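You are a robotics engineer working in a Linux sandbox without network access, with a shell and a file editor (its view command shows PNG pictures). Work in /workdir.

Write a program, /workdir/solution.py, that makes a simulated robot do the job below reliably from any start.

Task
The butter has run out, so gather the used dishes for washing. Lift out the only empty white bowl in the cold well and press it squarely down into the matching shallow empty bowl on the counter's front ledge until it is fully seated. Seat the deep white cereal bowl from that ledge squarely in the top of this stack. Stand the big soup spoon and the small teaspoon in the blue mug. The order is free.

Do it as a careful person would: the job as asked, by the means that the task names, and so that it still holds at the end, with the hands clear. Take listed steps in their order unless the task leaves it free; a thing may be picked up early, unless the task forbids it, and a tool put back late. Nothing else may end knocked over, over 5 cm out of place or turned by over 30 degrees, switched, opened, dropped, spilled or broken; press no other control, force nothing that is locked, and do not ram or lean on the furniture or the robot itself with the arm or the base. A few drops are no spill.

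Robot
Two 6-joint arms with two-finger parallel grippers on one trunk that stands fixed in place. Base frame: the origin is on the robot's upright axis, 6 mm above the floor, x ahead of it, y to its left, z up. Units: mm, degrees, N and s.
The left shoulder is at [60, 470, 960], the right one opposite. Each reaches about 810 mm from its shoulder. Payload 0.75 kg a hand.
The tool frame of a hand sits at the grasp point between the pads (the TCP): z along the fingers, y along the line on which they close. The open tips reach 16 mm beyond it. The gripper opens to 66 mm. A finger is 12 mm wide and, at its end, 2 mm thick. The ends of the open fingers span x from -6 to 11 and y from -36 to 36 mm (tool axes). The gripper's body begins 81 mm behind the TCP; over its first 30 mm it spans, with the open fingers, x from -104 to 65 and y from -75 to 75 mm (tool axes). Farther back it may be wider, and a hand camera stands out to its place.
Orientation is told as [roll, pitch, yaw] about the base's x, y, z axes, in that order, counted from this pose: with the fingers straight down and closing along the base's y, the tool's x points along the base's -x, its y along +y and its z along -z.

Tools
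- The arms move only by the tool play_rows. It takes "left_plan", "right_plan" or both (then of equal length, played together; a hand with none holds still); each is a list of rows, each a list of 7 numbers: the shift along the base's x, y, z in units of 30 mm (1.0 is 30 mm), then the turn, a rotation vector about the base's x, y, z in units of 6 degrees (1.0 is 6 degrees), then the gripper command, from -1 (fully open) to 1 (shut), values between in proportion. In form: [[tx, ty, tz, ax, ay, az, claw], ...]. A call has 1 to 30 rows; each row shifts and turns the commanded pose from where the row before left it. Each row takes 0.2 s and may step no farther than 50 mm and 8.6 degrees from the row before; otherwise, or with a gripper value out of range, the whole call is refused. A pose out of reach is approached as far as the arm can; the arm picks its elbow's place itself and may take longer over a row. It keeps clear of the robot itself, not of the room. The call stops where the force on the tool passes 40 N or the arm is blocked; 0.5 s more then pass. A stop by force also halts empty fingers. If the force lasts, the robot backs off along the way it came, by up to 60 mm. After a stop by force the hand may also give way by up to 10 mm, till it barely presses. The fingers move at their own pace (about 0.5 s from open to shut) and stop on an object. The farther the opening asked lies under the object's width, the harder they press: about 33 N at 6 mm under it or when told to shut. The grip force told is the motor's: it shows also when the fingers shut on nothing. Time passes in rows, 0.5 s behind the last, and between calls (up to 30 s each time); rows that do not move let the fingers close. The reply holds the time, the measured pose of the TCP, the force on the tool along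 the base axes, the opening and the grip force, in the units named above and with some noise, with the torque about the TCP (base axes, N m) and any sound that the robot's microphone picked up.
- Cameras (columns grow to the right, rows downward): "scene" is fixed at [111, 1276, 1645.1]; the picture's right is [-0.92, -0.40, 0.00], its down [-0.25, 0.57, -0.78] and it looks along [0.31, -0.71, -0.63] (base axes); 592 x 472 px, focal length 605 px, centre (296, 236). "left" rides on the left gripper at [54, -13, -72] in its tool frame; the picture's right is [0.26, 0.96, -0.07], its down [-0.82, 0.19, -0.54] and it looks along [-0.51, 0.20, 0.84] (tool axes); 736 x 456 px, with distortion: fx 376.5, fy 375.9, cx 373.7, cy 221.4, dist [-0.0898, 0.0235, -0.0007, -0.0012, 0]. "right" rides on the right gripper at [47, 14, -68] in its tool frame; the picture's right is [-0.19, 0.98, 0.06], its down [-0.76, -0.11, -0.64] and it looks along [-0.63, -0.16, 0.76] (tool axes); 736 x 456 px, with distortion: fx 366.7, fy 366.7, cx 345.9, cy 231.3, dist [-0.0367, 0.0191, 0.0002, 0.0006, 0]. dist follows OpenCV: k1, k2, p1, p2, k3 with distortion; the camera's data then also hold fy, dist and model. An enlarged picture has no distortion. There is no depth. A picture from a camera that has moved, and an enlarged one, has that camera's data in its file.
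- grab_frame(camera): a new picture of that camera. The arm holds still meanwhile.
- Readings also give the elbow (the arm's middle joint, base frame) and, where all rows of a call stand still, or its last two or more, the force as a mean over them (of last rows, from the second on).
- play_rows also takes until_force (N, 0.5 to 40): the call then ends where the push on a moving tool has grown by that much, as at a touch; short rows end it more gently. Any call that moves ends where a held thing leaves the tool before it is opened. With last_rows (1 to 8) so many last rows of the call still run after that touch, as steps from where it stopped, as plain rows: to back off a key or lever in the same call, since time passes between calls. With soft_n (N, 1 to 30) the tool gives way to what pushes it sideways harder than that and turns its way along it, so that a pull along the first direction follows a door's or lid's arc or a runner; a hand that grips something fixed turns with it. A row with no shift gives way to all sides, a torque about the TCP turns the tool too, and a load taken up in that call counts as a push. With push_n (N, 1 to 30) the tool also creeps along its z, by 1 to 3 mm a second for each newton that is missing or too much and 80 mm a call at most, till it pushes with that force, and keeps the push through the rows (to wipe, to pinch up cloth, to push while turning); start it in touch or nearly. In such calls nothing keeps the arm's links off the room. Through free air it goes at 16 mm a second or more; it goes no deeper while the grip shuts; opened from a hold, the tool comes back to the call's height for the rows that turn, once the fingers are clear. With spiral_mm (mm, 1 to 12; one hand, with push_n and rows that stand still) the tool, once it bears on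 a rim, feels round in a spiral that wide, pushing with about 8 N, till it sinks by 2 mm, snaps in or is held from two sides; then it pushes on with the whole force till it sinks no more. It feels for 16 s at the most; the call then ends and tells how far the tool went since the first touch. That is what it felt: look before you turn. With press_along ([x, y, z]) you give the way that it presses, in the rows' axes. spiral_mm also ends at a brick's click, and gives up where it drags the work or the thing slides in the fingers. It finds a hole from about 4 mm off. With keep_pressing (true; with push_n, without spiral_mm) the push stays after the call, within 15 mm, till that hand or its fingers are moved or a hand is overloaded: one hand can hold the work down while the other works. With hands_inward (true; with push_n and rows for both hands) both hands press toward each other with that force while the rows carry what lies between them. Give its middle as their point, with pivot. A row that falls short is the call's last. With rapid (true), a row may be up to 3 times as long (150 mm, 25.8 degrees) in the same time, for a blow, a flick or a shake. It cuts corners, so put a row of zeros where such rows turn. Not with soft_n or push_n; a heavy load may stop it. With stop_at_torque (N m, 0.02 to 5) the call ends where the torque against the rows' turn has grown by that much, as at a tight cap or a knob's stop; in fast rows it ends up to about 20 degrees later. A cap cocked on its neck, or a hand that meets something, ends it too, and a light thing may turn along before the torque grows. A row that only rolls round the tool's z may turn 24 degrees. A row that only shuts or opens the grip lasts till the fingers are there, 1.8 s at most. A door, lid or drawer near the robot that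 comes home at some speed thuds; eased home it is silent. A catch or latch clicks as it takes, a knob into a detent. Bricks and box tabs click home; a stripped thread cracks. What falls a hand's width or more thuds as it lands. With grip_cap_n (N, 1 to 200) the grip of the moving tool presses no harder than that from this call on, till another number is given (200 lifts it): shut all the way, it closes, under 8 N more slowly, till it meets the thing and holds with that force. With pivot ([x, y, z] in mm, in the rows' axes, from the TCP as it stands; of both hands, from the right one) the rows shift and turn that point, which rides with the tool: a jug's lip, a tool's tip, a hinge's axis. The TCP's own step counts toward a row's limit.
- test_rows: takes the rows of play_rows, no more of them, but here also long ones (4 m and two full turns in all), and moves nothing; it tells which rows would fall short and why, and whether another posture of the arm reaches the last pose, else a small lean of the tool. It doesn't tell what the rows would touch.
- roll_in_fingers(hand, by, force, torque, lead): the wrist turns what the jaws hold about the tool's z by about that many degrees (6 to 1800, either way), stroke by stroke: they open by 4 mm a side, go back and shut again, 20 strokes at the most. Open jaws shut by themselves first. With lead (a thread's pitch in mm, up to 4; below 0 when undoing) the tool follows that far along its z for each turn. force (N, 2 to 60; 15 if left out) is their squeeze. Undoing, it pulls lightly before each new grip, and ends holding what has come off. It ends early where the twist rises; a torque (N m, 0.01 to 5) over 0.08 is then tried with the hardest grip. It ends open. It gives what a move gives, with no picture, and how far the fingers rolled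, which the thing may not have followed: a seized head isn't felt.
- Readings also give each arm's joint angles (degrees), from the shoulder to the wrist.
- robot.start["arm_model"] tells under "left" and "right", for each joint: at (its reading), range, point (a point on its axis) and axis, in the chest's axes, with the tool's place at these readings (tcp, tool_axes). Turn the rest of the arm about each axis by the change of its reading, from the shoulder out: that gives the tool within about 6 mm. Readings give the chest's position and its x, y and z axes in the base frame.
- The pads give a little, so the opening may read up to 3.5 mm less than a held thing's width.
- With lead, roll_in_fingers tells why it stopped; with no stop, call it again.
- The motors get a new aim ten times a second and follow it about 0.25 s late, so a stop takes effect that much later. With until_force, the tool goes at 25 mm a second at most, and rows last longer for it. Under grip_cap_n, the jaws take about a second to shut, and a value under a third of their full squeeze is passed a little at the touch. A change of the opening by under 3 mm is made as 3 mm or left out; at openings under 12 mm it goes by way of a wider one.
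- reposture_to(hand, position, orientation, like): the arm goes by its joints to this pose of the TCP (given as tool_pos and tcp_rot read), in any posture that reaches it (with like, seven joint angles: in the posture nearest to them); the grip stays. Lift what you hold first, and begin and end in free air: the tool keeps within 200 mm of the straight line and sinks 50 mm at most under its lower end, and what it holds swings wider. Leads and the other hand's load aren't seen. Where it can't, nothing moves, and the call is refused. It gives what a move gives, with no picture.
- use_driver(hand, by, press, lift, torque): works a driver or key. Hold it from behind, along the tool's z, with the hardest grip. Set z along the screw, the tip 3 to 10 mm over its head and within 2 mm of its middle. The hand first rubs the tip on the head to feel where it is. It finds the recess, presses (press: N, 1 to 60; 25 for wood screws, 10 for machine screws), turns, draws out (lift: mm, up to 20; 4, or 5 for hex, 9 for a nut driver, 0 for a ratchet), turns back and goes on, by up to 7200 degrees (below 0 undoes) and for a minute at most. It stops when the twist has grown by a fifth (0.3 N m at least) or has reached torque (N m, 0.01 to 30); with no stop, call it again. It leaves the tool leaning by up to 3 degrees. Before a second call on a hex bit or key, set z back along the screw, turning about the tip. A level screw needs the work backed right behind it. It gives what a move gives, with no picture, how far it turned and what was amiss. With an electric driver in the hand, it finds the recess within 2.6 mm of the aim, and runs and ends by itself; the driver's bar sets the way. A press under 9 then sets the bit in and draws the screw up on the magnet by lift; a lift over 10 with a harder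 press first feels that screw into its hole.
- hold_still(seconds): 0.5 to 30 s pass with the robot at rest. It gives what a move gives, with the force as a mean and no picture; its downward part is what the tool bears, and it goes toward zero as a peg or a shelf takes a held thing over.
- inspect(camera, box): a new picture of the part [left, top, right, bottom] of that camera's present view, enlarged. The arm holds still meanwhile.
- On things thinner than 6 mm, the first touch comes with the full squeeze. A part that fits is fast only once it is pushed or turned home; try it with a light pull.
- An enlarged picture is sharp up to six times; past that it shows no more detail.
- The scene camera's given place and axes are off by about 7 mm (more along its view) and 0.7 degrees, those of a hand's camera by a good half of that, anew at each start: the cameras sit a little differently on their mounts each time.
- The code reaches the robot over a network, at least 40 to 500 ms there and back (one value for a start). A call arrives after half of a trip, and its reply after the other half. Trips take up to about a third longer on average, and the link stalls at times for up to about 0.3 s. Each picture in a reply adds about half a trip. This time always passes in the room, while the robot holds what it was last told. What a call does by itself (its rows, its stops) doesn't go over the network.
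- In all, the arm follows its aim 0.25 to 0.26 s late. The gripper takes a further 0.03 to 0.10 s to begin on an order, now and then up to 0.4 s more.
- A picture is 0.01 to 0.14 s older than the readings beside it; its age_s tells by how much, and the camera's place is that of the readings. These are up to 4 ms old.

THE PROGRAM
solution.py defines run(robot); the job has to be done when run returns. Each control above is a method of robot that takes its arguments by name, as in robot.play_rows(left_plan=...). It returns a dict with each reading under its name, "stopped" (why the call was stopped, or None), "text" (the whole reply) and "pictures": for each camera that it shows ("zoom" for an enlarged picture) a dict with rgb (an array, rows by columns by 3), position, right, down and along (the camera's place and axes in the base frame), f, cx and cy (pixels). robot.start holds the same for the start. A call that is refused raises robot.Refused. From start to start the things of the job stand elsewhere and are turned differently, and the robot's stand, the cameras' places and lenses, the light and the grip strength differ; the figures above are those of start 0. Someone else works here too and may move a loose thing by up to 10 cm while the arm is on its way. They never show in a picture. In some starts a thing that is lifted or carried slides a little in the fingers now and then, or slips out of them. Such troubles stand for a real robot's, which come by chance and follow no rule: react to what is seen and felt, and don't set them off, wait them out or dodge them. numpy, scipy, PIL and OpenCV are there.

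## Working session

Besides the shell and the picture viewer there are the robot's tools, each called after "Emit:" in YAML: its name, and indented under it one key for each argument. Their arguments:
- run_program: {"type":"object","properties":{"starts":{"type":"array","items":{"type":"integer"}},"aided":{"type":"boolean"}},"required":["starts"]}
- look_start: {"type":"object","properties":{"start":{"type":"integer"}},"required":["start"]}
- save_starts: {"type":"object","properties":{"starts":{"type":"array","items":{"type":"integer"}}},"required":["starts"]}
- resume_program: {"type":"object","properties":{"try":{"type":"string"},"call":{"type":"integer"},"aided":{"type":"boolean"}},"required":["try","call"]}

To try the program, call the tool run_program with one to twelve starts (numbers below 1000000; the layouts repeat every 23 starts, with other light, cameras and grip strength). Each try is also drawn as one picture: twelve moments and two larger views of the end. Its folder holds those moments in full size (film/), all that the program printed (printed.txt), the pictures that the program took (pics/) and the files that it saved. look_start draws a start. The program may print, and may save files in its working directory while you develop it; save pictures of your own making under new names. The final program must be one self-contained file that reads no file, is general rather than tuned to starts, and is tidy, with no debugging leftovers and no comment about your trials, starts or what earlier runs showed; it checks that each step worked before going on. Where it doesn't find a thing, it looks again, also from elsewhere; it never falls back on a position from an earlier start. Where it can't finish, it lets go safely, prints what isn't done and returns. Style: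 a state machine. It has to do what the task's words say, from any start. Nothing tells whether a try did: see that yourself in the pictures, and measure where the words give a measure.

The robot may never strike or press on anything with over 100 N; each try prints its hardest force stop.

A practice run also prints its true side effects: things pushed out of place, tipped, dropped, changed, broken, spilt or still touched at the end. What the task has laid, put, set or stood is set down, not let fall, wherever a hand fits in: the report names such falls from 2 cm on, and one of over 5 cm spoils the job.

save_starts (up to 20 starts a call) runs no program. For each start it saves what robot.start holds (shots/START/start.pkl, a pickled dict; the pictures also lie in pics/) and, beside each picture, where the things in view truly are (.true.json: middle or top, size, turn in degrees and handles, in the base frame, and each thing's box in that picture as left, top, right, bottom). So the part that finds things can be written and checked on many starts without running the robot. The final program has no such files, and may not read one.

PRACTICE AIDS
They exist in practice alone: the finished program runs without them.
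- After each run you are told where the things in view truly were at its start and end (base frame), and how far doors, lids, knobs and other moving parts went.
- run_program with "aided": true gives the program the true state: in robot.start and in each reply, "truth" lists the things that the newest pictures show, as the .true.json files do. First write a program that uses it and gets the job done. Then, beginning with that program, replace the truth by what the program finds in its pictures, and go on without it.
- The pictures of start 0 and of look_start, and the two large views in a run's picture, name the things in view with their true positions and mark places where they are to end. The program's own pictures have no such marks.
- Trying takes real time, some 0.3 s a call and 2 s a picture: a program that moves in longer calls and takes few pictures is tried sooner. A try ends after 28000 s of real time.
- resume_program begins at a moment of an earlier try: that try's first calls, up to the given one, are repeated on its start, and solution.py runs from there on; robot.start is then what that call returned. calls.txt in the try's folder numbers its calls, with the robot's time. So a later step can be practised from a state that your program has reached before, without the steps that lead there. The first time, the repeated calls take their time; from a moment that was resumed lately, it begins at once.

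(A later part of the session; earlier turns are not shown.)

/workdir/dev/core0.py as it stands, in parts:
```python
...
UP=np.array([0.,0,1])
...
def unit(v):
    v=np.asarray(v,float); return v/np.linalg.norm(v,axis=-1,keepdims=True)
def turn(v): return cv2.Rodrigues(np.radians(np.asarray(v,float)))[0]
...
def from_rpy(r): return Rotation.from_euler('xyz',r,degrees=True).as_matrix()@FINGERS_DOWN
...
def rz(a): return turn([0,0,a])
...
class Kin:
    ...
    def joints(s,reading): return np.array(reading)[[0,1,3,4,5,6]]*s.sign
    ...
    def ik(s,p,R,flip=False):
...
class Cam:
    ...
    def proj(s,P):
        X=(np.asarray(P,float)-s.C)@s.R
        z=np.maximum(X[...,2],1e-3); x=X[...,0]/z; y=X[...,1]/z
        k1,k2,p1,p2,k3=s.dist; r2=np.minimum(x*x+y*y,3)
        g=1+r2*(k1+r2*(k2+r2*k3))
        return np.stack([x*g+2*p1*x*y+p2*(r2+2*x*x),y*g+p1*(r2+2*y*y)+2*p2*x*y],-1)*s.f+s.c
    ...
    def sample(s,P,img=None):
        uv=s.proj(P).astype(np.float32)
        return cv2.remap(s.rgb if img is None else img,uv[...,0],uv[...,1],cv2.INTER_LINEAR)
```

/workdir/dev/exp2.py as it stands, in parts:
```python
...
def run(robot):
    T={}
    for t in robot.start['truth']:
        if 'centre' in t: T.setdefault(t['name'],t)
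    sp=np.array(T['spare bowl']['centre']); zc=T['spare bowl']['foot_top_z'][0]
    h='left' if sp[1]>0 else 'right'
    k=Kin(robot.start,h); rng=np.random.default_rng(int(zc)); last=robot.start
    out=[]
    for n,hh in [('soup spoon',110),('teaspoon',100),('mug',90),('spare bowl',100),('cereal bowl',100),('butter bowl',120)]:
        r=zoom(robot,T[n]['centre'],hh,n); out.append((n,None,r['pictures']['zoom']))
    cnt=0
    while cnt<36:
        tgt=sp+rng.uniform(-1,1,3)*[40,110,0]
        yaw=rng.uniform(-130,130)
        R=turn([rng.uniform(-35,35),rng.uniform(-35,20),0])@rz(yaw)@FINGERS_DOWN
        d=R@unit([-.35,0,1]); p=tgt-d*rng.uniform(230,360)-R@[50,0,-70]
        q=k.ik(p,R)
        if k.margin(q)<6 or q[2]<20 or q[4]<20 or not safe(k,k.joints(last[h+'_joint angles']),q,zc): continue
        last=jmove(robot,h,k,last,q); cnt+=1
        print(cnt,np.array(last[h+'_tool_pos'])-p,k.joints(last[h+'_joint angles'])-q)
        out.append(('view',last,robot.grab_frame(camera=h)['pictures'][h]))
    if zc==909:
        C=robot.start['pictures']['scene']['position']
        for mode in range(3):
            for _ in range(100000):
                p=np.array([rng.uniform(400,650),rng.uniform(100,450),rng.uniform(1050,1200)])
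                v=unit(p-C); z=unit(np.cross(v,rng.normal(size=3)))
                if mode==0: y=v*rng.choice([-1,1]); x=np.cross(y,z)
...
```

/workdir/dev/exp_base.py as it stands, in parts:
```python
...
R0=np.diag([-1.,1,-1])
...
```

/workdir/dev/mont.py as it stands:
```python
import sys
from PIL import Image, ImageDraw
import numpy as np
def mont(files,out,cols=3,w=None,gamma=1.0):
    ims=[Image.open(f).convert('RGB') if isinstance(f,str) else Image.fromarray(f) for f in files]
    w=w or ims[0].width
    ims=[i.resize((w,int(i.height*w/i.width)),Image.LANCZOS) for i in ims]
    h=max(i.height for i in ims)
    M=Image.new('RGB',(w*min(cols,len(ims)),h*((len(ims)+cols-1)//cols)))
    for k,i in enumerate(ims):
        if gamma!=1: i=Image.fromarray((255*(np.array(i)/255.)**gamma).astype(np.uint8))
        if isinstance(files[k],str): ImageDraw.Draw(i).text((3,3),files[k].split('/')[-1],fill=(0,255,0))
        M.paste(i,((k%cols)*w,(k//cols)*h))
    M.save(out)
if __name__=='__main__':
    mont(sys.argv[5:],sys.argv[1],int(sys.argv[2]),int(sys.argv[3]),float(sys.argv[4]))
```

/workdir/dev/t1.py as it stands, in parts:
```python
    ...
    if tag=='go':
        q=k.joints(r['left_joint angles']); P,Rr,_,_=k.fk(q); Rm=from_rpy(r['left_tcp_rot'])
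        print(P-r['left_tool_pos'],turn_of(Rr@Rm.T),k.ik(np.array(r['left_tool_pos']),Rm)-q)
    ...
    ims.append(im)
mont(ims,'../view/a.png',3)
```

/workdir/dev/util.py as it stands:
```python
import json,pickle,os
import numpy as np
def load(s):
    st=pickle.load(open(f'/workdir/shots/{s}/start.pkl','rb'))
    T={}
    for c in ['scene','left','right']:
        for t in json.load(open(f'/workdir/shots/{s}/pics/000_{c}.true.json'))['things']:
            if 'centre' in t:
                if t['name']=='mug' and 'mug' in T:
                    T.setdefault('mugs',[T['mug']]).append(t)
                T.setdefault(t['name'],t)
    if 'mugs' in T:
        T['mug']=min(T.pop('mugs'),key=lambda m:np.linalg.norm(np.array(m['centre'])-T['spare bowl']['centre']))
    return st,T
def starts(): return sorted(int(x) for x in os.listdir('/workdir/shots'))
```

Emit:
run_program:
  starts: [4,1,16]
  aided: true

```text
start 4: the program ran to its end; ended at 362 s after 111 calls; force stops 0; side effects: none; picture: runs/004_start4/film.png
truly, at the start (base frame, mm): butter bowl middle [715.0, 315.0, 800.0], turned -91.0 degrees; spare bowl top [500.0, 294.0, 915.0], turned -97.0 degrees; cereal bowl middle [518.0, 474.0, 943.0], turned 100.0 degrees; butter bowl top [715.0, 315.0, 781.0], turned -91.0 degrees; soup spoon middle [368.0, 107.0, 919.0], turned 78.0 degrees; teaspoon middle [543.0, -170.0, 917.0], turned 108.0 degrees; spare bowl middle [500.0, 294.0, 934.0], turned -97.0 degrees; mug middle [525.0, 80.0, 957.0], turned 82.0 degrees; fridge switch middle [318.0, 93.0, 802.0], turned to 10.0 degrees (shut -10.0, open 10.0); cold well thermostat middle [343.0, 527.0, 800.0], turned to -25.0 degrees (shut -75.0, open 75.0)
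truly, at the end (base frame, mm): butter bowl middle [715.0, 315.0, 800.0], turned -91.0 degrees; spare bowl top [500.0, 294.0, 915.0], turned -97.0 degrees; cereal bowl middle [518.0, 474.0, 943.0], turned 100.0 degrees; butter bowl top [715.0, 315.0, 781.0], turned -91.0 degrees; soup spoon middle [368.0, 107.0, 919.0], turned 78.0 degrees; teaspoon middle [543.0, -170.0, 917.0], turned 108.0 degrees; spare bowl middle [500.0, 294.0, 934.0], turned -97.0 degrees; mug middle [525.0, 80.0, 957.0], turned 82.0 degrees; foil lid middle [674.0, 198.0, 835.0], its own corners [[655.0, 219.0, 828.0], [657.0, 174.0, 826.0], [693.0, 178.0, 842.0], [689.0, 221.0, 844.0]], 100% lying open; foil lid middle [673.0, 168.0, 841.0], its own corners [[648.0, 169.0, 826.0], [663.0, 152.0, 865.0], [697.0, 168.0, 856.0], [682.0, 184.0, 819.0]], 64% lying open; cream cheese portion middle [677.0, 199.0, 827.0], turned -85.0 degrees; cream cheese portion middle [675.0, 162.0, 837.0], turned -47.0 degrees; foil lid middle [650.0, 128.0, 837.0], its own corners [[621.0, 126.0, 839.0], [657.0, 99.0, 846.0], [679.0, 130.0, 835.0], [643.0, 155.0, 829.0]], 100% lying open; foil lid middle [675.0, 159.0, 821.0], its own corners [[647.0, 156.0, 821.0], [683.0, 134.0, 838.0], [704.0, 163.0, 822.0], [668.0, 183.0, 806.0]], 100% lying open; foil lid middle [680.0, 128.0, 838.0], its own corners [[668.0, 114.0, 860.0], [694.0, 150.0, 854.0], [692.0, 142.0, 816.0], [666.0, 108.0, 823.0]], 21% lying open; foil lid middle [723.0, 189.0, 829.0], its own corners [[694.0, 193.0, 828.0], [724.0, 161.0, 817.0], [751.0, 186.0, 829.0], [722.0, 216.0, 840.0]], 100% lying open
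truly, parts that move: fridge switch turns from -10 (shut) to 10 (open) degrees: 10 at the start, 10 to 10 on the way, 10 at the end; cold well thermostat turns from -75 (shut) to 75 (open) degrees: -25 at the start, -25 to -25 on the way, -25 at the end; fridge thermostat turns from -75 (shut) to 75 (open) degrees: -25 at the start, -25 to -25 on the way, -25 at the end; cooling switch turns from -10 (shut) to 10 (open) degrees: 10 at the start, 10 to 10 on the way, 10 at the end; glass cupboard drawer slides from 0 (shut) to 475 (open) mm: 0 at the start, 0 to 0 on the way, 0 at the end; canopy light switch turns from -10 (shut) to 10 (open) degrees: 10 at the start, 10 to 10 on the way, 10 at the end
1 [-1.3  1.4  2.8] [-0.1  0.2 -0.6  0.2  1.2  0.3]
2 [-0.1 -0.6 -5.1] [ 0.1  1.2 -1.1 -0.1  1.   0.2]
3 [  3.2  -1.6 -11.1] [-0.1  1.8 -0.6  0.1  0.4 -0.1]
4 [-0.6  1.   8.5] [ 0.6  2.4 -5.2 -1.8  6.5  1.8]
5 [-4.8  3.6  4.2] [ 0.2  0.4 -1.5 -1.1  2.9  0.9]
6 [ 3.6 -1.6  1.4] [-1.2  1.8 -2.   1.6  1.4 -1.7]
7 [-3.6  1.  -2. ] [ 0.1  0.6 -0.6 -0.1  1.8 -0.6]
8 [ 0.1 -0.9 -0.6] [ 0.   2.1 -3.4 -0.2  3.1  0.4]
9 [ 0.9  0.6 -2.2] [ 0.2  1.7 -2.1 -0.6  2.2 -0.9]
10 [ 1.2  0.4 -1.3] [ 0.   0.7 -0.5  0.1  0.4  0.2]
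11 [-3.3  0.5  4.7] [-0.8  1.  -3.1  1.6  3.1 -0.6]
12 [ 0.3 -0.6  4.4] [ 0.1  1.1 -2.6 -0.3  2.3  0.5]
13 [ 0.7 -1.3 -4.7] [-0.6  1.2 -0.3  0.8  0.9 -0.7]
14 [-3.1  3.1  0.1] [ 0.4 -1.1  1.2 -0.2 -0.7 -0. ]
15 [-0.2 -0.3  2.3] [ 0.4  0.4 -1.2 -0.9  0.8  1.3]
16 [-0.8 -1.1  3.2] [-0.3  0.  -0.5  0.2  0.4 -0.1]
17 [-1.7  0.5 -3.7] [-0.2 -0.   0.9  0.3 -0.2 -0.2]
18 [ 7.6  1.5 -8.9] [-0.3  2.5 -1.8  1.1  1.  -0.8]
19 [-7.4  1.2  8. ] [ 0.4 -0.2 -1.6 -1.7  3.2  0.9]
20 [ 6.6 -5.5 -5.9] [-0.2  3.  -2.4  0.5  1.6  0.7]
21 [-6.3  5.2 10.3] [ 0.1 -1.7  0.3  1.1  0.5 -1. ]
22 [ 0.   0.4 -3.9] [-0.2  0.6 -0.1  0.5  0.7 -0.5]
23 [ 3.2  1.1 -4.9] [-0.   1.3 -0.6  0.4  0.3 -0.6]
24 [-5.2 -0.1  6.3] [-1.3  0.3 -1.4  1.7  2.7 -0. ]
25 [ 3.  -1.5  2.6] [-1.4  1.  -1.5  1.8  0.1 -2.2]
26 [-2.3  2.1 -2.3] [ 0.8 -0.2  0.9 -1.5 -0.   0.3]
27 [ 2.4 -2.8 -2.5] [-0.6  1.1 -0.5  0.7  0.1  0.2]
28 [-3.4  1.7  4.9] [-0.9  0.4 -1.6  1.7  2.7 -1.2]
29 [-2.   0.9 -0.5] [-0.4 -0.2  0.3  0.7  0.1 -0.4]
30 [ 5.5 -1.4 -0.7] [ 0.3  1.9 -1.6 -0.8  0.8 -0.1]
31 [-2.5  2.2  1.6] [ 1.4  1.  -1.  -0.2  2.8  0.9]
32 [-3.3 -0.7 -0.8] [ 0.  -0.1  0.2 -0.8  0.2  0.7]
33 [ 2.7 -1.6 -2.7] [-0.8  1.3 -1.2  1.4  0.7 -1.5]
34 [-3.8  1.3  3.4] [ 0.9  0.3 -0.4 -1.7  1.5 -0.2]
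35 [ 2.1 -2.3  0.4] [-0.1  1.7 -1.6  0.   1.6  1. ]
36 [-3.6  0.4  0. ] [ 0.  -1.3  1.9 -1.3 -0.9 -0.8]

start 1: the program ran to its end; ended at 372 s after 112 calls; force stops 0; side effects: none; picture: runs/004_start1/film.png
truly, at the start (base frame, mm): butter bowl middle [605.0, -306.0, 783.0], turned -96.0 degrees; spare bowl top [375.0, -329.0, 899.0], turned -101.0 degrees; cereal bowl middle [416.0, -141.0, 927.0], turned -106.0 degrees; butter bowl top [605.0, -306.0, 765.0], turned -96.0 degrees; soup spoon middle [343.0, -773.0, 902.0], turned -156.0 degrees; teaspoon middle [287.0, -593.0, 900.0], turned -133.0 degrees; side plate middle [429.0, 376.0, 933.0], turned -100.0 degrees; side plate middle [429.0, 376.0, 927.0], turned -105.0 degrees; side plate middle [429.0, 376.0, 921.0], turned -93.0 degrees; side plate middle [429.0, 376.0, 915.0], turned -93.0 degrees; spare bowl middle [375.0, -329.0, 917.0], turned -101.0 degrees; side plate middle [429.0, 377.0, 909.0], turned -99.0 degrees; side plate middle [429.0, 376.0, 903.0], turned -113.0 degrees; mug middle [402.0, -599.0, 940.0], turned 66.0 degrees; fridge switch middle [217.0, -528.0, 785.0], turned to 10.0 degrees (shut -10.0, open 10.0); plate cupboard drawer middle [516.0, 419.0, 772.0], slid to 0.0 (shut 0.0, open 475.0)
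truly, at the end (base frame, mm): butter bowl middle [605.0, -306.0, 783.0], turned -96.0 degrees; spare bowl top [375.0, -329.0, 899.0], turned -101.0 degrees; cereal bowl middle [416.0, -141.0, 927.0], turned -106.0 degrees; butter bowl top [605.0, -306.0, 765.0], turned -96.0 degrees; soup spoon middle [343.0, -773.0, 902.0], turned -156.0 degrees; teaspoon middle [287.0, -593.0, 900.0], turned -133.0 degrees; spare bowl middle [375.0, -329.0, 917.0], turned -101.0 degrees; side plate middle [429.0, 376.0, 933.0], turned -100.0 degrees; side plate middle [429.0, 376.0, 927.0], turned -105.0 degrees; side plate middle [429.0, 376.0, 921.0], turned -93.0 degrees; side plate middle [429.0, 376.0, 915.0], turned -93.0 degrees; side plate middle [429.0, 377.0, 909.0], turned -99.0 degrees; side plate middle [429.0, 376.0, 903.0], turned -113.0 degrees; mug middle [402.0, -599.0, 940.0], turned 66.0 degrees; foil lid middle [574.0, -428.0, 818.0], its own corners [[556.0, -407.0, 811.0], [557.0, -453.0, 809.0], [593.0, -449.0, 825.0], [590.0, -406.0, 827.0]], 100% lying open; serving fork middle [595.0, -159.0, 776.0], turned -112.0 degrees
truly, parts that move: fridge switch turns from -10 (shut) to 10 (open) degrees: 10 at the start, 10 to 10 on the way, 10 at the end; plate cupboard drawer slides from 0 (shut) to 475 (open) mm: 0 at the start, 0 to 0 on the way, 0 at the end; cold well thermostat turns from -75 (shut) to 75 (open) degrees: -25 at the start, -25 to -25 on the way, -25 at the end
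1 [-0.9 -0.4 -1.8] [-0.1  0.6 -0.3  0.3  0.9  0.3]
2 [-0.3 -1.3 -1.4] [-0.5  1.2 -0.9 -0.   1.8 -0.5]
3 [0.3 0.1 1.1] [ 0.5  1.2 -2.  -1.   1.8 -0.2]
4 [  6.2   0.3 -10.7] [ 0.   2.4 -1.1  0.4  0.9  0.2]
5 [-4.4  0.5 11.7] [ 1.4  1.  -3.7 -2.   3.8  1.8]
6 [-4.4 -0.5  5.2] [ 0.9  0.1 -1.5 -1.4  2.4  0.9]
7 [ 0.4  2.  -4.8] [-0.2  0.8  0.   0.7  0.2  0.3]
8 [-1.1  0.6  1.1] [-0.1  0.9 -1.   0.2  1.6 -0.4]
9 [ 1.9  0.8 -2.6] [-0.3  1.7 -1.3  0.6  1.4 -0.3]
10 [-0.1 -1.6  1. ] [ 0.6  1.6 -2.4 -2.2  2.8  2.1]
11 [-1.9 -0.6  3.1] [-1.4 -0.4 -0.2  2.   1.4 -1.5]
12 [-2.6  1.3 -0.3] [-0.6 -0.2  0.6  0.8  0.5 -0.5]
13 [ 2.9 -1.7 -0.6] [-0.4  1.3 -1.6 -0.1  1.3 -1.7]
14 [-1.1  1.4 -2.9] [-0.3  1.3 -0.9  1.2  0.9 -0.1]
15 [ 0.7 -0.8  2.7] [-1.3 -0.1 -0.5  1.3 -0.2 -1.6]
16 [-3.1 -3.5 -0.7] [-0.1  0.3 -0.4  0.7  1.7 -0.3]
17 [ 1.8  6.3 -2.5] [ 0.3  1.5 -0.8  0.2 -0.1  0.5]
18 [-0.8 -3.9  6.6] [-1.   0.1 -1.5  0.7  1.6 -0.8]
19 [ 0.9 -2.3  2.1] [-0.2 -0.  -0.3 -0.3  0.5  0.2]
20 [  2.9   3.1 -13.6] [ 0.5  1.4  1.1 -0.3 -0.2 -0.1]
21 [-2.5 -2.5 10.6] [-2.  -1.  -0.9  1.3  1.9  0.3]
22 [-0.6 -1.   0.6] [-0.3 -0.5  0.7  0.2 -0.6 -0.3]
23 [ 0.5  0.6 -0.8] [-0.2  1.2 -0.9  0.3  1.3 -0.1]
24 [-1.8 -0.7  0.4] [-0.8  0.2 -0.5  1.6  0.9 -0.7]
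25 [ 3.6  1.3 -3.7] [-0.1  2.3 -1.6  0.3  1.8 -0.4]
26 [-1.  -1.2  1.1] [-1.1  0.7 -0.4  1.5  1.5 -0.3]
27 [-3.3 -2.1  1.9] [ 0.8 -0.5  0.6 -1.   0.4 -0.4]
28 [ 2.8 -0.2 -8.1] [ 0.4  1.5 -0.2 -0.6  0.1  1.3]
29 [2.  0.4 6.9] [ 0.7  2.5 -3.9 -0.7  3.9  1.1]
30 [-2.5  0.9  2. ] [ 1.   0.4 -0.7 -1.2  1.3 -1. ]
31 [-0.4 -2.1  0.5] [-0.2  1.3 -2.   0.2  2.7 -0.2]
32 [ 0.9  3.5 -1.8] [-0.4  2.4 -1.8  0.6  2.  -0.4]
33 [-2.5 -1.8  3.2] [ 0.1  1.5 -2.6 -0.2  3.6  0.3]
34 [1.7 1.1 3.4] [-0.2 -0.1 -0.6  0.6 -0.2  0.3]
35 [ 1.4 -2.1 -7.3] [-0.4  1.6 -0.1  0.1  0.7 -0.3]
36 [-3.7 -1.8  4.8] [ 0.3 -1.3  0.6  0.1 -0.2 -1.1]

start 16: the program ran to its end; ended at 324 s after 105 calls; force stops 0; side effects: none; picture: runs/004_start16/film.png
truly, at the start (base frame, mm): butter bowl middle [641.0, 556.0, 784.0], turned -84.0 degrees; spare bowl top [438.0, 483.0, 899.0], turned -86.0 degrees; cereal bowl middle [425.0, 677.0, 927.0], turned 51.0 degrees; butter bowl top [641.0, 556.0, 765.0], turned -84.0 degrees; soup spoon middle [344.0, 301.0, 902.0], turned -78.0 degrees; teaspoon middle [510.0, 37.0, 900.0], turned 26.0 degrees; spare bowl middle [438.0, 483.0, 918.0], turned -86.0 degrees; mug middle [536.0, 236.0, 940.0], turned 74.0 degrees
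truly, at the end (base frame, mm): butter bowl middle [641.0, 556.0, 784.0], turned -84.0 degrees; spare bowl top [438.0, 483.0, 899.0], turned -86.0 degrees; cereal bowl middle [425.0, 677.0, 927.0], turned 51.0 degrees; butter bowl top [641.0, 556.0, 765.0], turned -84.0 degrees; soup spoon middle [344.0, 301.0, 902.0], turned -78.0 degrees; teaspoon middle [510.0, 37.0, 900.0], turned 26.0 degrees; spare bowl middle [438.0, 483.0, 918.0], turned -86.0 degrees; mug middle [536.0, 236.0, 940.0], turned 74.0 degrees; foil lid middle [613.0, 354.0, 820.0], its own corners [[585.0, 347.0, 822.0], [625.0, 327.0, 829.0], [640.0, 362.0, 819.0], [601.0, 379.0, 812.0]], 100% lying open; foil lid middle [627.0, 399.0, 824.0], its own corners [[603.0, 395.0, 809.0], [621.0, 380.0, 849.0], [652.0, 402.0, 840.0], [634.0, 416.0, 802.0]], 64% lying open; cream cheese portion middle [631.0, 392.0, 820.0], turned -36.0 degrees; foil lid middle [623.0, 428.0, 818.0], its own corners [[600.0, 445.0, 812.0], [611.0, 401.0, 809.0], [646.0, 412.0, 825.0], [634.0, 454.0, 827.0]], 100% lying open; foil lid middle [642.0, 360.0, 821.0], its own corners [[633.0, 344.0, 843.0], [652.0, 385.0, 837.0], [651.0, 376.0, 799.0], [632.0, 338.0, 806.0]], 21% lying open; cream cheese portion middle [649.0, 357.0, 821.0], turned 64.0 degrees; cream cheese portion middle [626.0, 430.0, 811.0], turned -74.0 degrees; foil lid middle [632.0, 390.0, 804.0], its own corners [[604.0, 381.0, 804.0], [643.0, 366.0, 821.0], [659.0, 399.0, 805.0], [620.0, 412.0, 789.0]], 100% lying open
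truly, parts that move: cold well thermostat turns from -75 (shut) to 75 (open) degrees: -25 at the start, -25 to -25 on the way, -25 at the end
1 [-0.  -1.  -0.7] [ 0.7  0.6 -0.8 -1.5  0.4  1.6]
2 [-5.2  1.2 -1.5] [ 0.2 -1.2  1.1 -0.9 -0.6  0.3]
3 [ 2.5  1.3 -6. ] [-0.6  1.2 -0.3  0.7 -0.2 -1.5]
4 [ 1.4 -3.7  6.7] [-0.1  2.7 -3.7 -1.   3.6  2. ]
5 [-2.4  2.4 -0.4] [-0.2 -0.8  1.1  0.5 -0.6 -0. ]
6 [ 2.6 -1.8 -4.9] [ 0.   2.  -1.3 -0.4  1.5 -0.3]
7 [-3.7  2.   4.8] [-0.7  0.4 -1.8  1.8  2.1 -1. ]
8 [-0.1 -0.  -1.2] [-0.3  0.8 -0.9  0.4  1.  -0.7]
9 [0.6 2.4 1.6] [ 0.3  1.5 -1.7  0.1  2.1  0.9]
10 [-2.5 -1.2 -0.9] [ 0.3 -0.9  1.8 -0.9 -1.1 -0.5]
11 [ 2.4  0.9 -5.4] [-0.2  2.  -1.4  0.7  1.6 -0.1]
12 [ 1.  -1.6  1.6] [ 0.6  1.8 -2.7 -1.9  2.6  2. ]
13 [-3.4  0.8  2.9] [-0.8  0.  -0.4  0.4  2.  -0.4]
14 [-1.3  0.5 -0.1] [ 0.4  1.1 -1.1 -0.6  1.8 -1. ]
15 [ 2.4 -1.6  1.2] [-0.3  2.  -1.9  0.3  1.9  0.7]
16 [-4.6  3.  -0.1] [-0.4 -1.5  1.9  0.3 -1.  -0.2]
17 [ 1.8 -0.8  0.1] [-0.2  1.5 -2.2 -0.1  1.8 -1.5]
18 [ 1.4  3.7 -1.9] [-0.7  1.8 -1.7  1.1  1.2 -0.4]
19 [-1.3 -2.9 -0.2] [-0.4 -0.3  0.2 -0.2 -0.1 -0.4]
20 [ 0.1 -0.1 -5.9] [-1.   0.6  0.5  1.4 -0.2 -0.6]
21 [-5.6 -2.5  8. ] [-0.1  0.4 -2.6  1.8  4.4 -2.3]
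22 [3.3 2.6 1.4] [-0.4  2.  -3.1  0.7  2.   0.1]
23 [ 1.2  1.  -1.8] [ 0.2  1.2 -0.9 -0.2  1.1 -0.2]
24 [-4.2 -0.5  1.6] [-0.8 -0.2 -0.5  1.4  0.9 -0.3]
25 [ 1.4 -0.3  0.5] [-0.   0.8 -0.8 -0.4  0.7  0. ]
26 [-2.6 -2.  -2.2] [ 0.3 -0.4  1.1 -0.6 -0.2  0.2]
27 [1.6 3.2 1.1] [ 0.9  0.8 -1.3 -1.1  0.9  0.6]
28 [ 2.2 -3.1 -3.7] [-0.2  1.5 -0.8 -0.1  0.6  0.9]
29 [-3.7  1.2  3. ] [-0.8  0.6 -1.2  1.1  2.7 -1.2]
30 [ 1.4  0.8 -1.5] [-0.3  1.1 -1.6  0.5  1.  -0.7]
31 [  4.8   1.8 -12.8] [ 0.2  2.2 -0.8 -0.1  0.4 -0.1]
32 [ 0.1 -0.1  8. ] [ 0.7  3.2 -5.3 -1.3  6.1  0.9]
33 [-6.5 -0.8 11.5] [-1.4 -1.1 -0.4  1.6  1.5  0.3]
34 [ 1.6  1.7 -8.6] [ 0.2  1.5 -0.2 -0.1  0.6 -0.3]
35 [-3.8 -3.   4.4] [-1.4 -0.2 -1.1  2.   1.9 -1.2]
36 [ 2.5  0.6 -0.6] [ 0.4  0.7 -1.2 -0.4  0.4  0.7]
```

```bash
cd /workdir/dev; cat > t2.py <<'E'
from core0 import *; import pickle
from mont import mont
h,T,out=pickle.load(open('../runs/004_start4/cal.pkl','rb'))
ims=[]
for tag,r,p in out:
    if tag!='grip': continue
    c=Cam(p); P=np.array(r[h+'_tool_pos']); R=from_rpy(r[h+'_tcp_rot'])
    v=R.T@unit(P-R[:,2]*90-c.C); print(v,np.linalg.norm(P-c.C))
    ax=0 if abs(v[1])>.7 else 1
    Z,X=np.meshgrid(np.arange(-260,40,.5),np.arange(-150,130,.5),indexing='ij')
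    im=c.sample(P+X[...,None]*R[:,ax]+Z[...,None]*R[:,2]); im=(255*(im/255.)**.45).astype(np.uint8)
    for z in range(-260,40,20):
        for x in range(-140,130,20): cv2.circle(im,(2*(x+150),2*(z+260)),1,(0,255,0) if x and z else (255,0,0))
        cv2.putText(im,str(z),(0,2*(z+260)+4),0,.35,(0,255,255))
    for x in range(-120,130,40): cv2.putText(im,str(x),(2*(x+150)-10,595),0,.35,(0,255,255))
    ims.append(im)
mont(ims,'../view/a.png',3)
E
python3 t2.py
```

```text
[-0.00729065  0.99976368  0.02047997] 840.6779050266516
[0.99670669 0.01807864 0.0790502 ] 703.82063766275
[-0.99770969  0.03389351  0.05853727] 821.2401841118102
```

View /workdir/view/a.png

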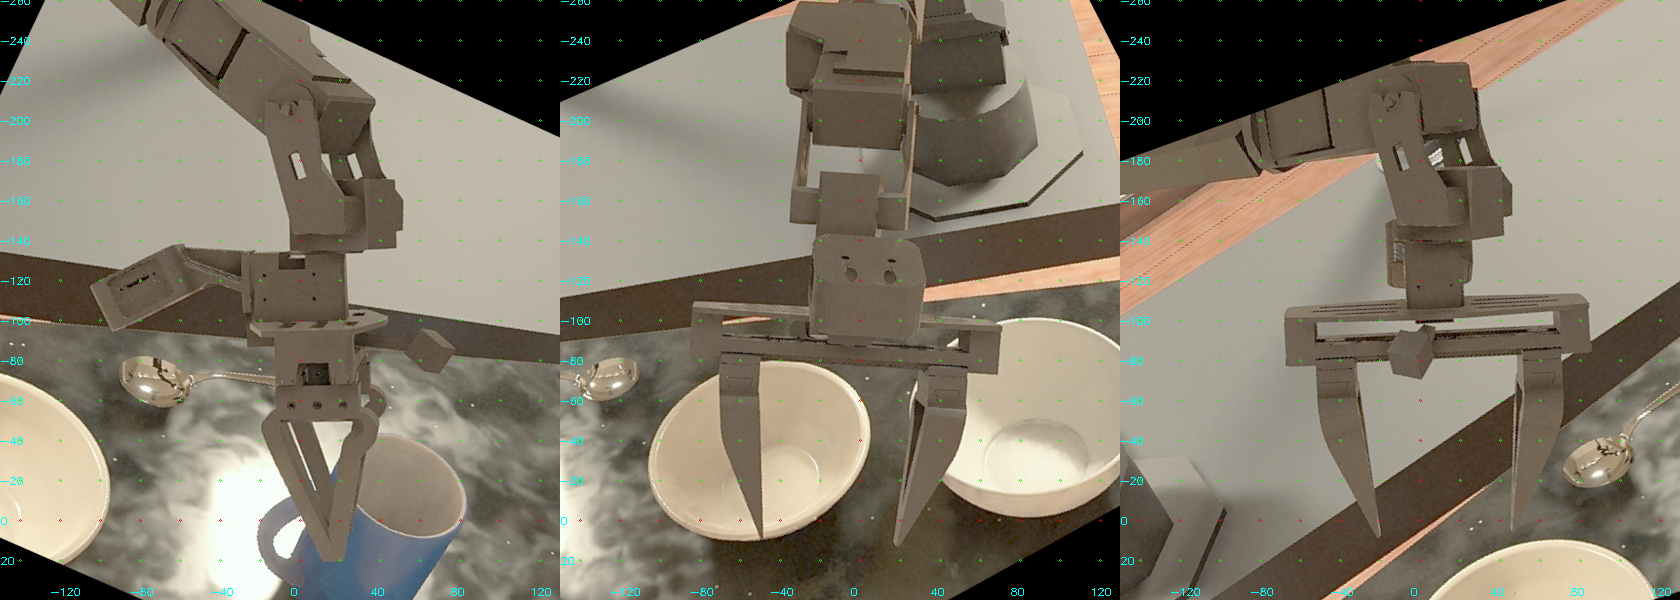

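```bash
cd /workdir/dev; cat > fit0.py <<'E'
from core0 import *; import pickle
from scipy.interpolate import PchipInterpolator
from scipy.ndimage import gaussian_filter1d
from scipy.optimize import least_squares
def profile(R,H,a,body):
    zs=np.linspace(0,H-2*a,len(body)+1); rs=list(body)+[R-a*.6]
    z=np.linspace(0,H-2*a,25); t=np.radians(np.linspace(-60,90,16))
    return np.vstack([np.column_stack([PchipInterpolator(zs,rs)(z),z]),np.column_stack([R-a+a*np.cos(t),H-a+a*np.sin(t)])])
SH={'spare bowl':[73.3,49.6,2.5,32,48,58,65],'cereal bowl':[75,68,1.7,32,54,66,72],'mug':[39.5,95,1.7,38,39.3,39.3,39.3]}
def prof(v): return profile(v[0],v[1],v[2],v[3:])
def outline(pr,foot,C,psi):
    e=np.column_stack([np.cos(psi),np.sin(psi),0*psi]); d=C-foot
    rho=e@d; h=d[2]
    ang=np.arctan2(pr[None,:,0]-rho[:,None],h-pr[None,:,1]); i=ang.argmax(1); a=ang.max(1)
    P=foot+e*pr[i,:1]+UP*pr[i,1:]; N=e*np.cos(a)[:,None]+UP*np.sin(a)[:,None]
    return P,N
def finger_mask(c,p,R,gap,grow=9):
    m=np.zeros(c.rgb.shape[:2],np.uint8)
    for sg in (-1,1):
        pts=[]
        secs=[(16,-4,9,0,3),(-45,-25,28,5,28),(-80,-20,22,8,30)]
        for a,b in zip(secs,secs[1:]):
            prev=None
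            for t in np.linspace(0,1,9):
                z,x0,x1,y0,y1=np.array(a)*(1-t)+np.array(b)*t
                cur=c.proj(p+np.array([[x,sg*(gap/2+y),z] for x in(x0,x1) for y in(y0,y1)])@R.T)
                if prev is not None: cv2.fillConvexPoly(m,cv2.convexHull(np.clip(np.vstack([prev,cur]),-3000,3000).astype(np.int32)),1)
                prev=cur
    return cv2.dilate(m,cv2.getStructuringElement(cv2.MORPH_ELLIPSE,(2*grow+1,2*grow+1)))
def edges(c,img,mask,P,N,w):
    t=np.linspace(-w,w,41); Q=P[:,None]+N[:,None]*t[None,:,None]
    v=c.sample(Q,img); ok=c.sample(Q,(1-mask).astype(np.float32)).min(1)>.99
    g=-gaussian_filter1d(v,1.2,axis=1,order=1,mode='nearest'); i=np.clip(g.argmax(1),1,39); r=np.arange(len(P))
    a,b,cc=g[r,i-1],g[r,i],g[r,i+1]; off=np.clip(.5*(a-cc)/(a-2*b+cc-1e-9),-1,1)
    ok&=(v[r,np.maximum(i-8,0)]-v[r,np.minimum(i+8,40)])>22
    return t[i]+off*(t[1]-t[0]),ok
psi=np.linspace(0,2*np.pi,120,endpoint=False)
def foot(T,n):
    t=T[n]; f=np.array([*t['centre'][:2],t['foot_top_z'][0]])
    if n=='mug': f[:2]-=18.4*np.array([np.cos(np.radians(t['yaw'])),np.sin(np.radians(t['yaw']))])
    return f
def channels(c):
    a=c.rgb.astype(np.float32); return a.mean(2)
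def fit_view(c,T,mask,names=('spare bowl','cereal bowl')):
    g=channels(c); C0,R0=c.C.copy(),c.R.copy(); x=np.zeros(6)
    def setx(x): c.C=C0+x[:3]; c.R=turn(x[3:])@R0
    best=None
    gb=cv2.GaussianBlur(g,(0,0),2)
    O=[outline(prof(SH[n]),foot(T,n),c.C,psi) for n in names]; P=np.vstack([o[0] for o in O]); N=np.vstack([o[1] for o in O])
    for a in np.arange(-8,8.1,.7):
        for b in np.arange(-8,8.1,.7):
            x[3:]=R0@[a,b,0]; setx(x); Q=np.stack([P-4*N,P+4*N]); v=c.sample(Q,gb); ok=c.sample(Q,1-mask).min(0)
            s=(np.clip(v[0]-v[1],-40,40)*ok).sum()
            if best is None or s>best[0]: best=(s,x.copy())
    x=best[1]
    for w in [10,7,5,3,3,2.5]:
        setx(x); obs=[]
        for n in names:
            P,N=outline(prof(SH[n]),foot(T,n),c.C,psi); t,ok=edges(c,g,mask,P,N,w)
            obs.append((n,psi[ok],unit((P+N*t[:,None]-c.C)[ok])@c.R))
        def res(x):
            setx(x); out=[x*.002]
            for n,ps,d in obs:
                P,N=outline(prof(SH[n]),foot(T,n),c.C,ps); out.append(((d@c.R.T)*N).sum(1)*np.linalg.norm(P-c.C,axis=1))
            return np.concatenate(out)
        r=least_squares(res,x,loss='cauchy',f_scale=w/8); x=r.x
    setx(x); return x,obs,np.median(abs(r.fun[6:])) if len(r.fun)>6 else 9
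if __name__=='__main__':
    from mont import mont
    np.set_printoptions(precision=1,suppress=True,linewidth=200)
    ALL=[];ims=[]
    for s in [4,1,16]:
        h,T,out=pickle.load(open(f'../runs/004_start{s}/cal.pkl','rb'))
        for k,(tag,r,p) in enumerate(out):
            if tag!='view': continue
            c=Cam(p); P=np.array(r[h+'_tool_pos']); R=from_rpy(r[h+'_tcp_rot']); C0,R0=c.C.copy(),c.R.copy()
            m=finger_mask(c,P,R,66,16); x,obs,e=fit_view(c,T,m)
            cnt=[len(o[1]) for o in obs]
            if min(cnt)>35 and e<.5: ALL.append(dict(s=s,h=h,T=T,r=r,x=x,obs=obs,C0=C0,R0=R0,P=P,R=R))
            if k in (7,9):
                im=c.rgb.copy(); im[m>0]//=2; im[m>0,2]+=60
                for n in SH:
                    for u in c.proj(outline(prof(SH[n]),foot(T,n),c.C,psi)[0]): cv2.circle(im,tuple(int(round(v)) for v in np.clip(u,-99,999)),1,(0,255,0),-1)
                ims.append(im); print(s,cnt,e,x)
    print(len(ALL)); pickle.dump(ALL,open('views.pkl','wb')); mont(ims,'../view/a.png',3,500)
E
time python3 fit0.py
```

```text
4 [46, 0] 0.06359423861931256 [ 86.5 -32.1 -12.3  -2.5   4.1  28.2]
4 [85, 43] 0.1096444023715018 [ 7.3  1.3 -5.2 -3.9  2.5  1.6]
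1 [100, 30] 0.08478583959342904 [ 2.5  5.  -4.5 -2.9  2.1 -0.4]
1 [107, 52] 0.15435942767978278 [-3.6  0.9 -8.8 -3.4  1.9 -2.8]
16 [103, 20] 0.07015819077284807 [ 3.8  3.2 -7.1  0.9  1.3  1.2]
16 [60, 95] 0.2984761172577764 [11.2 -3.5 -3.7  1.8  1.7  1.1]
47
real	0m41.308s
user	0m41.150s
sys	0m0.206s
```

View /workdir/view/a.png

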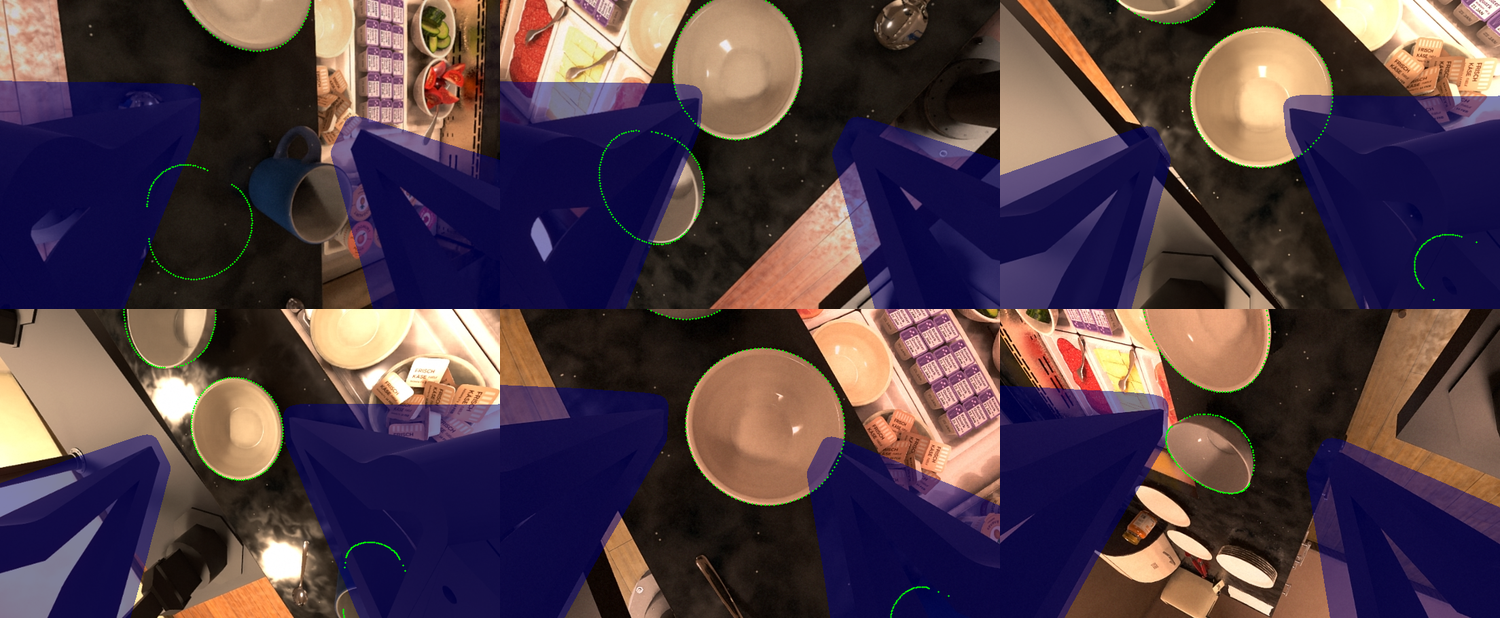

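```bash
cd /workdir/dev; cat > fit1.py <<'E'
from fit0 import *
from util import load
from scipy.sparse import lil_matrix
np.set_printoptions(precision=1,suppress=True,linewidth=200)
V=pickle.load(open('views.pkl','rb'))
names=['spare bowl','cereal bowl']
def vres(v,x,prs):
    C=v['C0']+x[:3]; R=turn(x[3:])@v['R0']; out=[x*.002]
    for n,ps,d in v['obs']:
        P,N=outline(prs[n],foot(v['T'],n),C,ps); out.append(((d@R.T)*N).sum(1)*np.linalg.norm(P-C,axis=1))
    return np.concatenate(out)
s0=np.array(SH[names[0]]+SH[names[1]],float)
def res(z):
    prs={names[0]:prof(z[:7]),names[1]:prof(z[7:14])}
    return np.concatenate([(z[:14]-s0)*np.tile([1,3,.5,.05,.05,.05,.05],2)]+[vres(v,z[14+6*i:20+6*i],prs) for i,v in enumerate(V)])
z=np.concatenate([s0]+[v['x'] for v in V]); n=len(res(z)); S=lil_matrix((n,len(z))); S[:,:14]=1; k=14
for i,v in enumerate(V):
    m=6+sum(len(o[1]) for o in v['obs']); S[k:k+m,14+6*i:20+6*i]=1; k+=m
from scipy.optimize._numdiff import approx_derivative
for it in range(12):
    r=res(z); J=approx_derivative(res,z,sparsity=S,abs_step=.02).toarray(); w=1/(1+(r/.3)**2)
    z=z-np.linalg.solve(J.T@(J*w[:,None])+1e-4*np.eye(len(z)),J.T@(w*r))
print(np.round(z[:14],2).tolist(),np.median(abs(r)))
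for i,v in enumerate(V):
    v['x']=x=z[14+6*i:20+6*i]; D=turn(x[3:]); Pt=v['C0']+x[:3]+D@(v['P']-v['C0'])
    k=Kin(load(v['s'])[0],v['h']); v['q']=q=k.joints(v['r'][v['h']+'_joint angles']); v['k']=k
    v['dq']=k.ik(Pt,D@v['R'])-k.ik(v['P'],v['R']); v['Pt']=Pt; v['Rt']=D@v['R']
    A=rz(q[0]).T
    print(v['s'],np.round(q),'dP',A@(Pt-v['P']),'dR',A@x[3:],'tool',v['R'].T@x[3:],'dq',v['dq'])
pickle.dump((V,z[:14]),open('views2.pkl','wb'))
E
time python3 fit1.py
```

```text
[75.74, 49.62, 2.68, 3.05, 47.46, 58.43, 66.61, 75.0, 68.59, 0.49, 33.73, 50.22, 63.96, 71.62] 0.10882999743489888
4 [ -33.  -13.   95.   11.   70. -140.] dP [-0.1 -2.1  0.2] dR [-4.9 -0.4  0.5] tool [-3.   2.8 -2.8] dq [ 2.4 -0.1 -0.3 -5.6 -0.1  1.2]
4 [ -8. -36. 111. -14.  71. -72.] dP [ 3.  -5.   9.8] dR [-5.3  0.1  0. ] tool [ 1.5  4.2 -2.9] dq [ 3.3  0.9 -1.5 -6.5  1.4  1.6]
4 [ -26.   24.   46.   -6.  102. -141.] dP [1.6 1.5 3.6] dR [-5.1 -0.3 -0.5] tool [-3.7  3.5 -0.2] dq [ 2.4  0.4 -0.9 -5.6  0.4  0.9]
4 [  -8.   11.   53.  -22.   98. -131.] dP [6.3 0.9 8.8] dR [-4.8  0.5 -0.8] tool [-3.1  3.7 -0.8] dq [ 2.4  2.8 -4.6 -5.8  2.4 -0.5]
4 [-26.  17.  65.  19.  98.  47.] dP [-3.9 -5.1 -2.4] dR [-4.2  0.6  0.7] tool [ 3.5 -2.4 -0.5] dq [ 1.2 -0.2  0.  -4.2  0.8  0.1]
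4 [-36. -30. 117.  16.  63. -25.] dP [4.3 6.5 4.6] dR [-6.6  8.1 -1.9] tool [3.8 9.9 0.3] dq [  7.3   5.9  -8.4 -11.1   9.2  11.4]
4 [-49.   2.  91.  37.  84. -18.] dP [-5.6 -4.  -9. ] dR [-5.6  0.8  1.1] tool [ 4.9  2.9 -0.7] dq [ 1.9 -0.2 -0.2 -5.7  0.5  1.6]
4 [-32.  16.  70.  30.  98.  13.] dP [-4.2 -3.8 -7.6] dR [-5.2  0.5  1.1] tool [ 5.3 -0.1 -0.3] dq [ 1.6 -0.2  0.2 -5.2  0.4  0.5]
4 [ -0.   2.  79. -30.  93. -85.] dP [ 7.1  0.1 12.9] dR [-5.6  0.4  0.7] tool [ 0.9  5.5 -1.3] dq [ 2.5  1.6 -2.4 -5.8  1.7 -0. ]
4 [ -43.   -2.   80.   21.   94. -105.] dP [ 0.5 -4.1 -3.3] dR [-5.3 -0.2  0.1] tool [-1.6  5.  -0.9] dq [ 2.2  0.1 -0.6 -5.6  0.1  1. ]
4 [  -9.    0.   86.  -10.   72. -134.] dP [4.3 0.7 6.5] dR [-5.  -0.   0.8] tool [-2.9  3.3 -2.6] dq [ 2.5  0.8 -1.6 -5.4  1.1  1.1]
4 [ -34.   -4.   88.    6.   74. -101.] dP [ 1.4 -2.2  1.8] dR [-5.4 -0.1  0.7] tool [-1.   4.7 -2.7] dq [ 2.4  0.4 -1.  -5.9  0.6  1.2]
4 [ -29.    1.   81.   -1.   77. -132.] dP [ 1.6 -0.6  3.4] dR [-5.2 -0.3  0.6] tool [-2.9  3.7 -2.4] dq [ 2.5  0.2 -0.6 -5.7  0.3  1.1]
4 [ 25. -29. 129. -43.  70.  69.] dP [19.5 15.5 14.8] dR [-2.1  1.1 -5.5] tool [ 5.3 -0.4  2.8] dq [ 5.8  7.  -7.2 -2.1  9.1  7.4]
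4 [ 26.  15.  63. -34. 107. 123.] dP [1.4 4.5 8.4] dR [-5.3 -0.6  0.6] tool [-4.  -3.5  0.5] dq [ 2.6 -0.3  0.8 -5.1 -0.2  1.4]
4 [-54. -27. 112.  29.  77.  -8.] dP [  7.4 -19.3  -8.4] dR [-4.3  0.4  4.7] tool [ 2.5  3.1 -5. ] dq [-2.7  3.  -2.  -2.3  2.9 -7.3]
1 [   1.   19.   54.   14.  121. -105.] dP [-1.4 -2.9  5.3] dR [-4.3  1.1 -2.5] tool [-1.7  3.1  3.6] dq [ 1.2  0.9 -2.8 -3.5  2.5  3.2]
1 [   1.   22.   47.    4.  121. -115.] dP [-2.2 -1.6  6.9] dR [-3.9  0.6 -3. ] tool [-1.8  2.8  3.6] dq [ 1.3  0.7 -2.6 -3.6  2.4  3. ]
1 [ -4.  16.  58.  36. 111. 130.] dP [1.  0.1 0.9] dR [-4.   1.7 -1.8] tool [-1.4 -3.4  3. ] dq [ 1.5  1.4 -3.5 -3.2  2.2  4.1]
1 [ -21.  -23.   99.   22.  100. -122.] dP [-1.9 -6.4  2.8] dR [-3.6  1.6 -2.1] tool [-2.9  2.5  2.3] dq [ 1.5  0.5 -1.9 -3.8  1.9  3.4]
1 [ 13. -21. 108.  16.  80.  25.] dP [-2.2 -1.8  5.2] dR [-2.5  1.6 -1.4] tool [ 3.  -0.1  1.2] dq [ 1.7  0.5 -2.  -3.2  2.4  3.7]
1 [ 28.  -1.  78. -20. 114. -82.] dP [ 0.6 -1.4 11.9] dR [-3.6  0.1 -2.8] tool [-0.3  3.1  3.3] dq [ 1.3  1.2 -2.9 -3.4  2.9  2.5]
1 [ 10. -29. 120.  30.  68.  90.] dP [-1.  -1.1  3.3] dR [-2.2  2.  -0.8] tool [ 1.4 -2.7  0.8] dq [ 1.7  0.7 -2.3 -3.7  2.   4.1]
1 [ 13. -44. 140.  30.  50.  36.] dP [-3.9  1.9  3.5] dR [-1.6  1.9 -0.5] tool [ 2.5 -0.2  0.2] dq [ 3.  -0.1 -1.7 -5.1  1.7  6.3]
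1 [-27. -20. 110.  35.  99. -34.] dP [-4.5 -5.   2.7] dR [-4.2  2.1 -0.6] tool [2.4 3.4 2.3] dq [ 1.6  0.2 -1.9 -3.6  2.2  3.9]
1 [ 62.   5.  93. -33.  84. 162.] dP [ 6.7 -0.1 12.9] dR [-2.9 -1.4 -1.8] tool [-2.7 -0.9  2.2] dq [ 1.2  1.  -2.7 -2.7  2.2  2.5]
1 [ -6.   0.  70.  28. 106. 122.] dP [ 0.3 -0.8  3.5] dR [-3.5  1.5 -2.3] tool [-1.1 -3.4  2.6] dq [ 1.7  1.1 -3.1 -3.5  2.1  4. ]
1 [ 16.   9.  75. -10. 103. -97.] dP [-0.4 -1.4 11.1] dR [-4.1  0.2 -2.5] tool [-1.   3.6  2.9] dq [ 1.6  0.6 -2.4 -3.7  2.8  3.2]
1 [ -19.  -16.  104.   34.   94. -135.] dP [-2.5 -6.1 -0.1] dR [-4.   1.8 -0.9] tool [-3.5  2.   2. ] dq [ 1.1  0.3 -1.6 -3.8  1.7  3.3]
1 [ 39.   3.  72. -13. 108. -35.] dP [-0.1 -2.3 10.4] dR [-2.6  0.7 -3. ] tool [1.4 2.4 2.9] dq [ 0.9  1.5 -3.5 -2.8  3.4  2.4]
1 [ 48.  10.  62.  -7. 102. 141.] dP [ 2.9 -3.   8.9] dR [-2.2  0.2 -3. ] tool [-1.7 -1.9  2.7] dq [ 0.8  1.8 -4.2 -2.7  2.9  2.6]
1 [ 60. -10. 104. -35. 102. -20.] dP [ 3.4  0.4 13.3] dR [-3.5 -0.9 -1.9] tool [2.4 1.4 2.9] dq [ 1.4  0.8 -2.2 -2.7  2.5  2.6]
1 [  1.  -3.  97.  18.  98. -62.] dP [-2.3 -4.8  4.8] dR [-4.2  1.6 -1.1] tool [0.8 3.8 2.5] dq [ 1.3  0.3 -1.8 -3.4  2.3  3.5]
1 [ 62.   3.  93. -33.  99. -48.] dP [ 2.4 -0.3 14.2] dR [-3.4 -1.  -1.7] tool [1.6 2.2 2.7] dq [ 1.1  0.4 -2.1 -2.7  2.4  2.2]
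16 [ -28.  -31.  111.   25.   88. -113.] dP [3.1 4.1 0.2] dR [0.6 1.8 0.4] tool [-1.4 -1.3  0.5] dq [ 0.6  1.8 -1.3  0.5  1.1  0.8]
16 [ -38.   -3.   82.   26.  101. -139.] dP [ 0.9  5.3 -0.4] dR [0.5 1.8 0.4] tool [-0.7 -1.8  0.4] dq [ 0.6  1.4 -1.3  0.7  1.5  1.1]
16 [-14.  -7.  97.  21.  87.  -2.] dP [ 1.6 -1.  -1.9] dR [ 0.3  1.5 -0. ] tool [-0.3  1.4  0.6] dq [-0.3  1.2 -1.   0.3  1.3  0.1]
16 [   5.    4.   70.  -21.  108. -106.] dP [ 3.6 -0.1 -1.5] dR [ 0.6  1.3 -0.9] tool [-1.4 -0.9  0.4] dq [-0.4  1.9 -2.2  0.5  1.8  0.1]
16 [-10. -37. 130.  14.  63.   8.] dP [ 1.2 -1.3 -3.9] dR [ 0.5  1.1 -0. ] tool [-0.2  1.1  0.4] dq [-0.9  1.  -0.   0.8  0.3 -1. ]
16 [ 56.   6.  76. -33.  99. 162.] dP [-3.2 -1.6 -3.1] dR [-0.1  1.2 -1.3] tool [ 0.4 -1.7  0.4] dq [-0.3  0.5  0.1 -0.1  1.1  0.5]
16 [-31. -26. 110.  22.  89. -29.] dP [ 2.5  0.6 -2.1] dR [0.6 1.3 0.2] tool [-1.2  0.8  0.4] dq [-0.4  1.3 -0.5  0.7  0.7 -0.3]
16 [-40.   2.  87.  32. 106. -45.] dP [ 1.5  2.  -1.1] dR [0.5 1.4 0.3] tool [-1.4  0.5  0.3] dq [ 0.1  1.1 -0.8  0.6  0.9  0.4]
16 [ 57. -14. 100. -38. 102. -18.] dP [-2.1 -7.   2.5] dR [ 0.4  0.6 -1. ] tool [-0.7  0.9  0.3] dq [-1.7  0.4 -0.9  0.2  0.5 -1.3]
16 [ 25.   8.  58. -17. 119.  -5.] dP [ 2.3 -3.9  0.3] dR [ 0.2  1.5 -0.5] tool [-0.2  1.6  0.1] dq [-0.7  1.9 -2.5 -0.1  2.1 -0.9]
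16 [-30. -13. 100.  19.  86. -34.] dP [ 2.4  0.6 -1.9] dR [0.6 1.3 0.1] tool [-1.2  0.7  0.4] dq [-0.3  1.3 -0.8  0.7  0.9 -0.1]
16 [  16.   29.   46.  -20.  117. -120.] dP [ 0.8 -0.1 -0.7] dR [ 0.4  0.8 -1.1] tool [-0.8 -1.   0.7] dq [-0.3  1.4 -2.2  0.4  1.8  0.4]
16 [-19.   1.  84.  22. 106. -46.] dP [ 2.4  0.  -1.1] dR [ 0.4  1.4 -0. ] tool [-1.3  0.5  0.4] dq [-0.2  1.3 -1.1  0.5  1.2  0.3]
real	0m4.129s
user	0m5.459s
sys	0m0.108s
```

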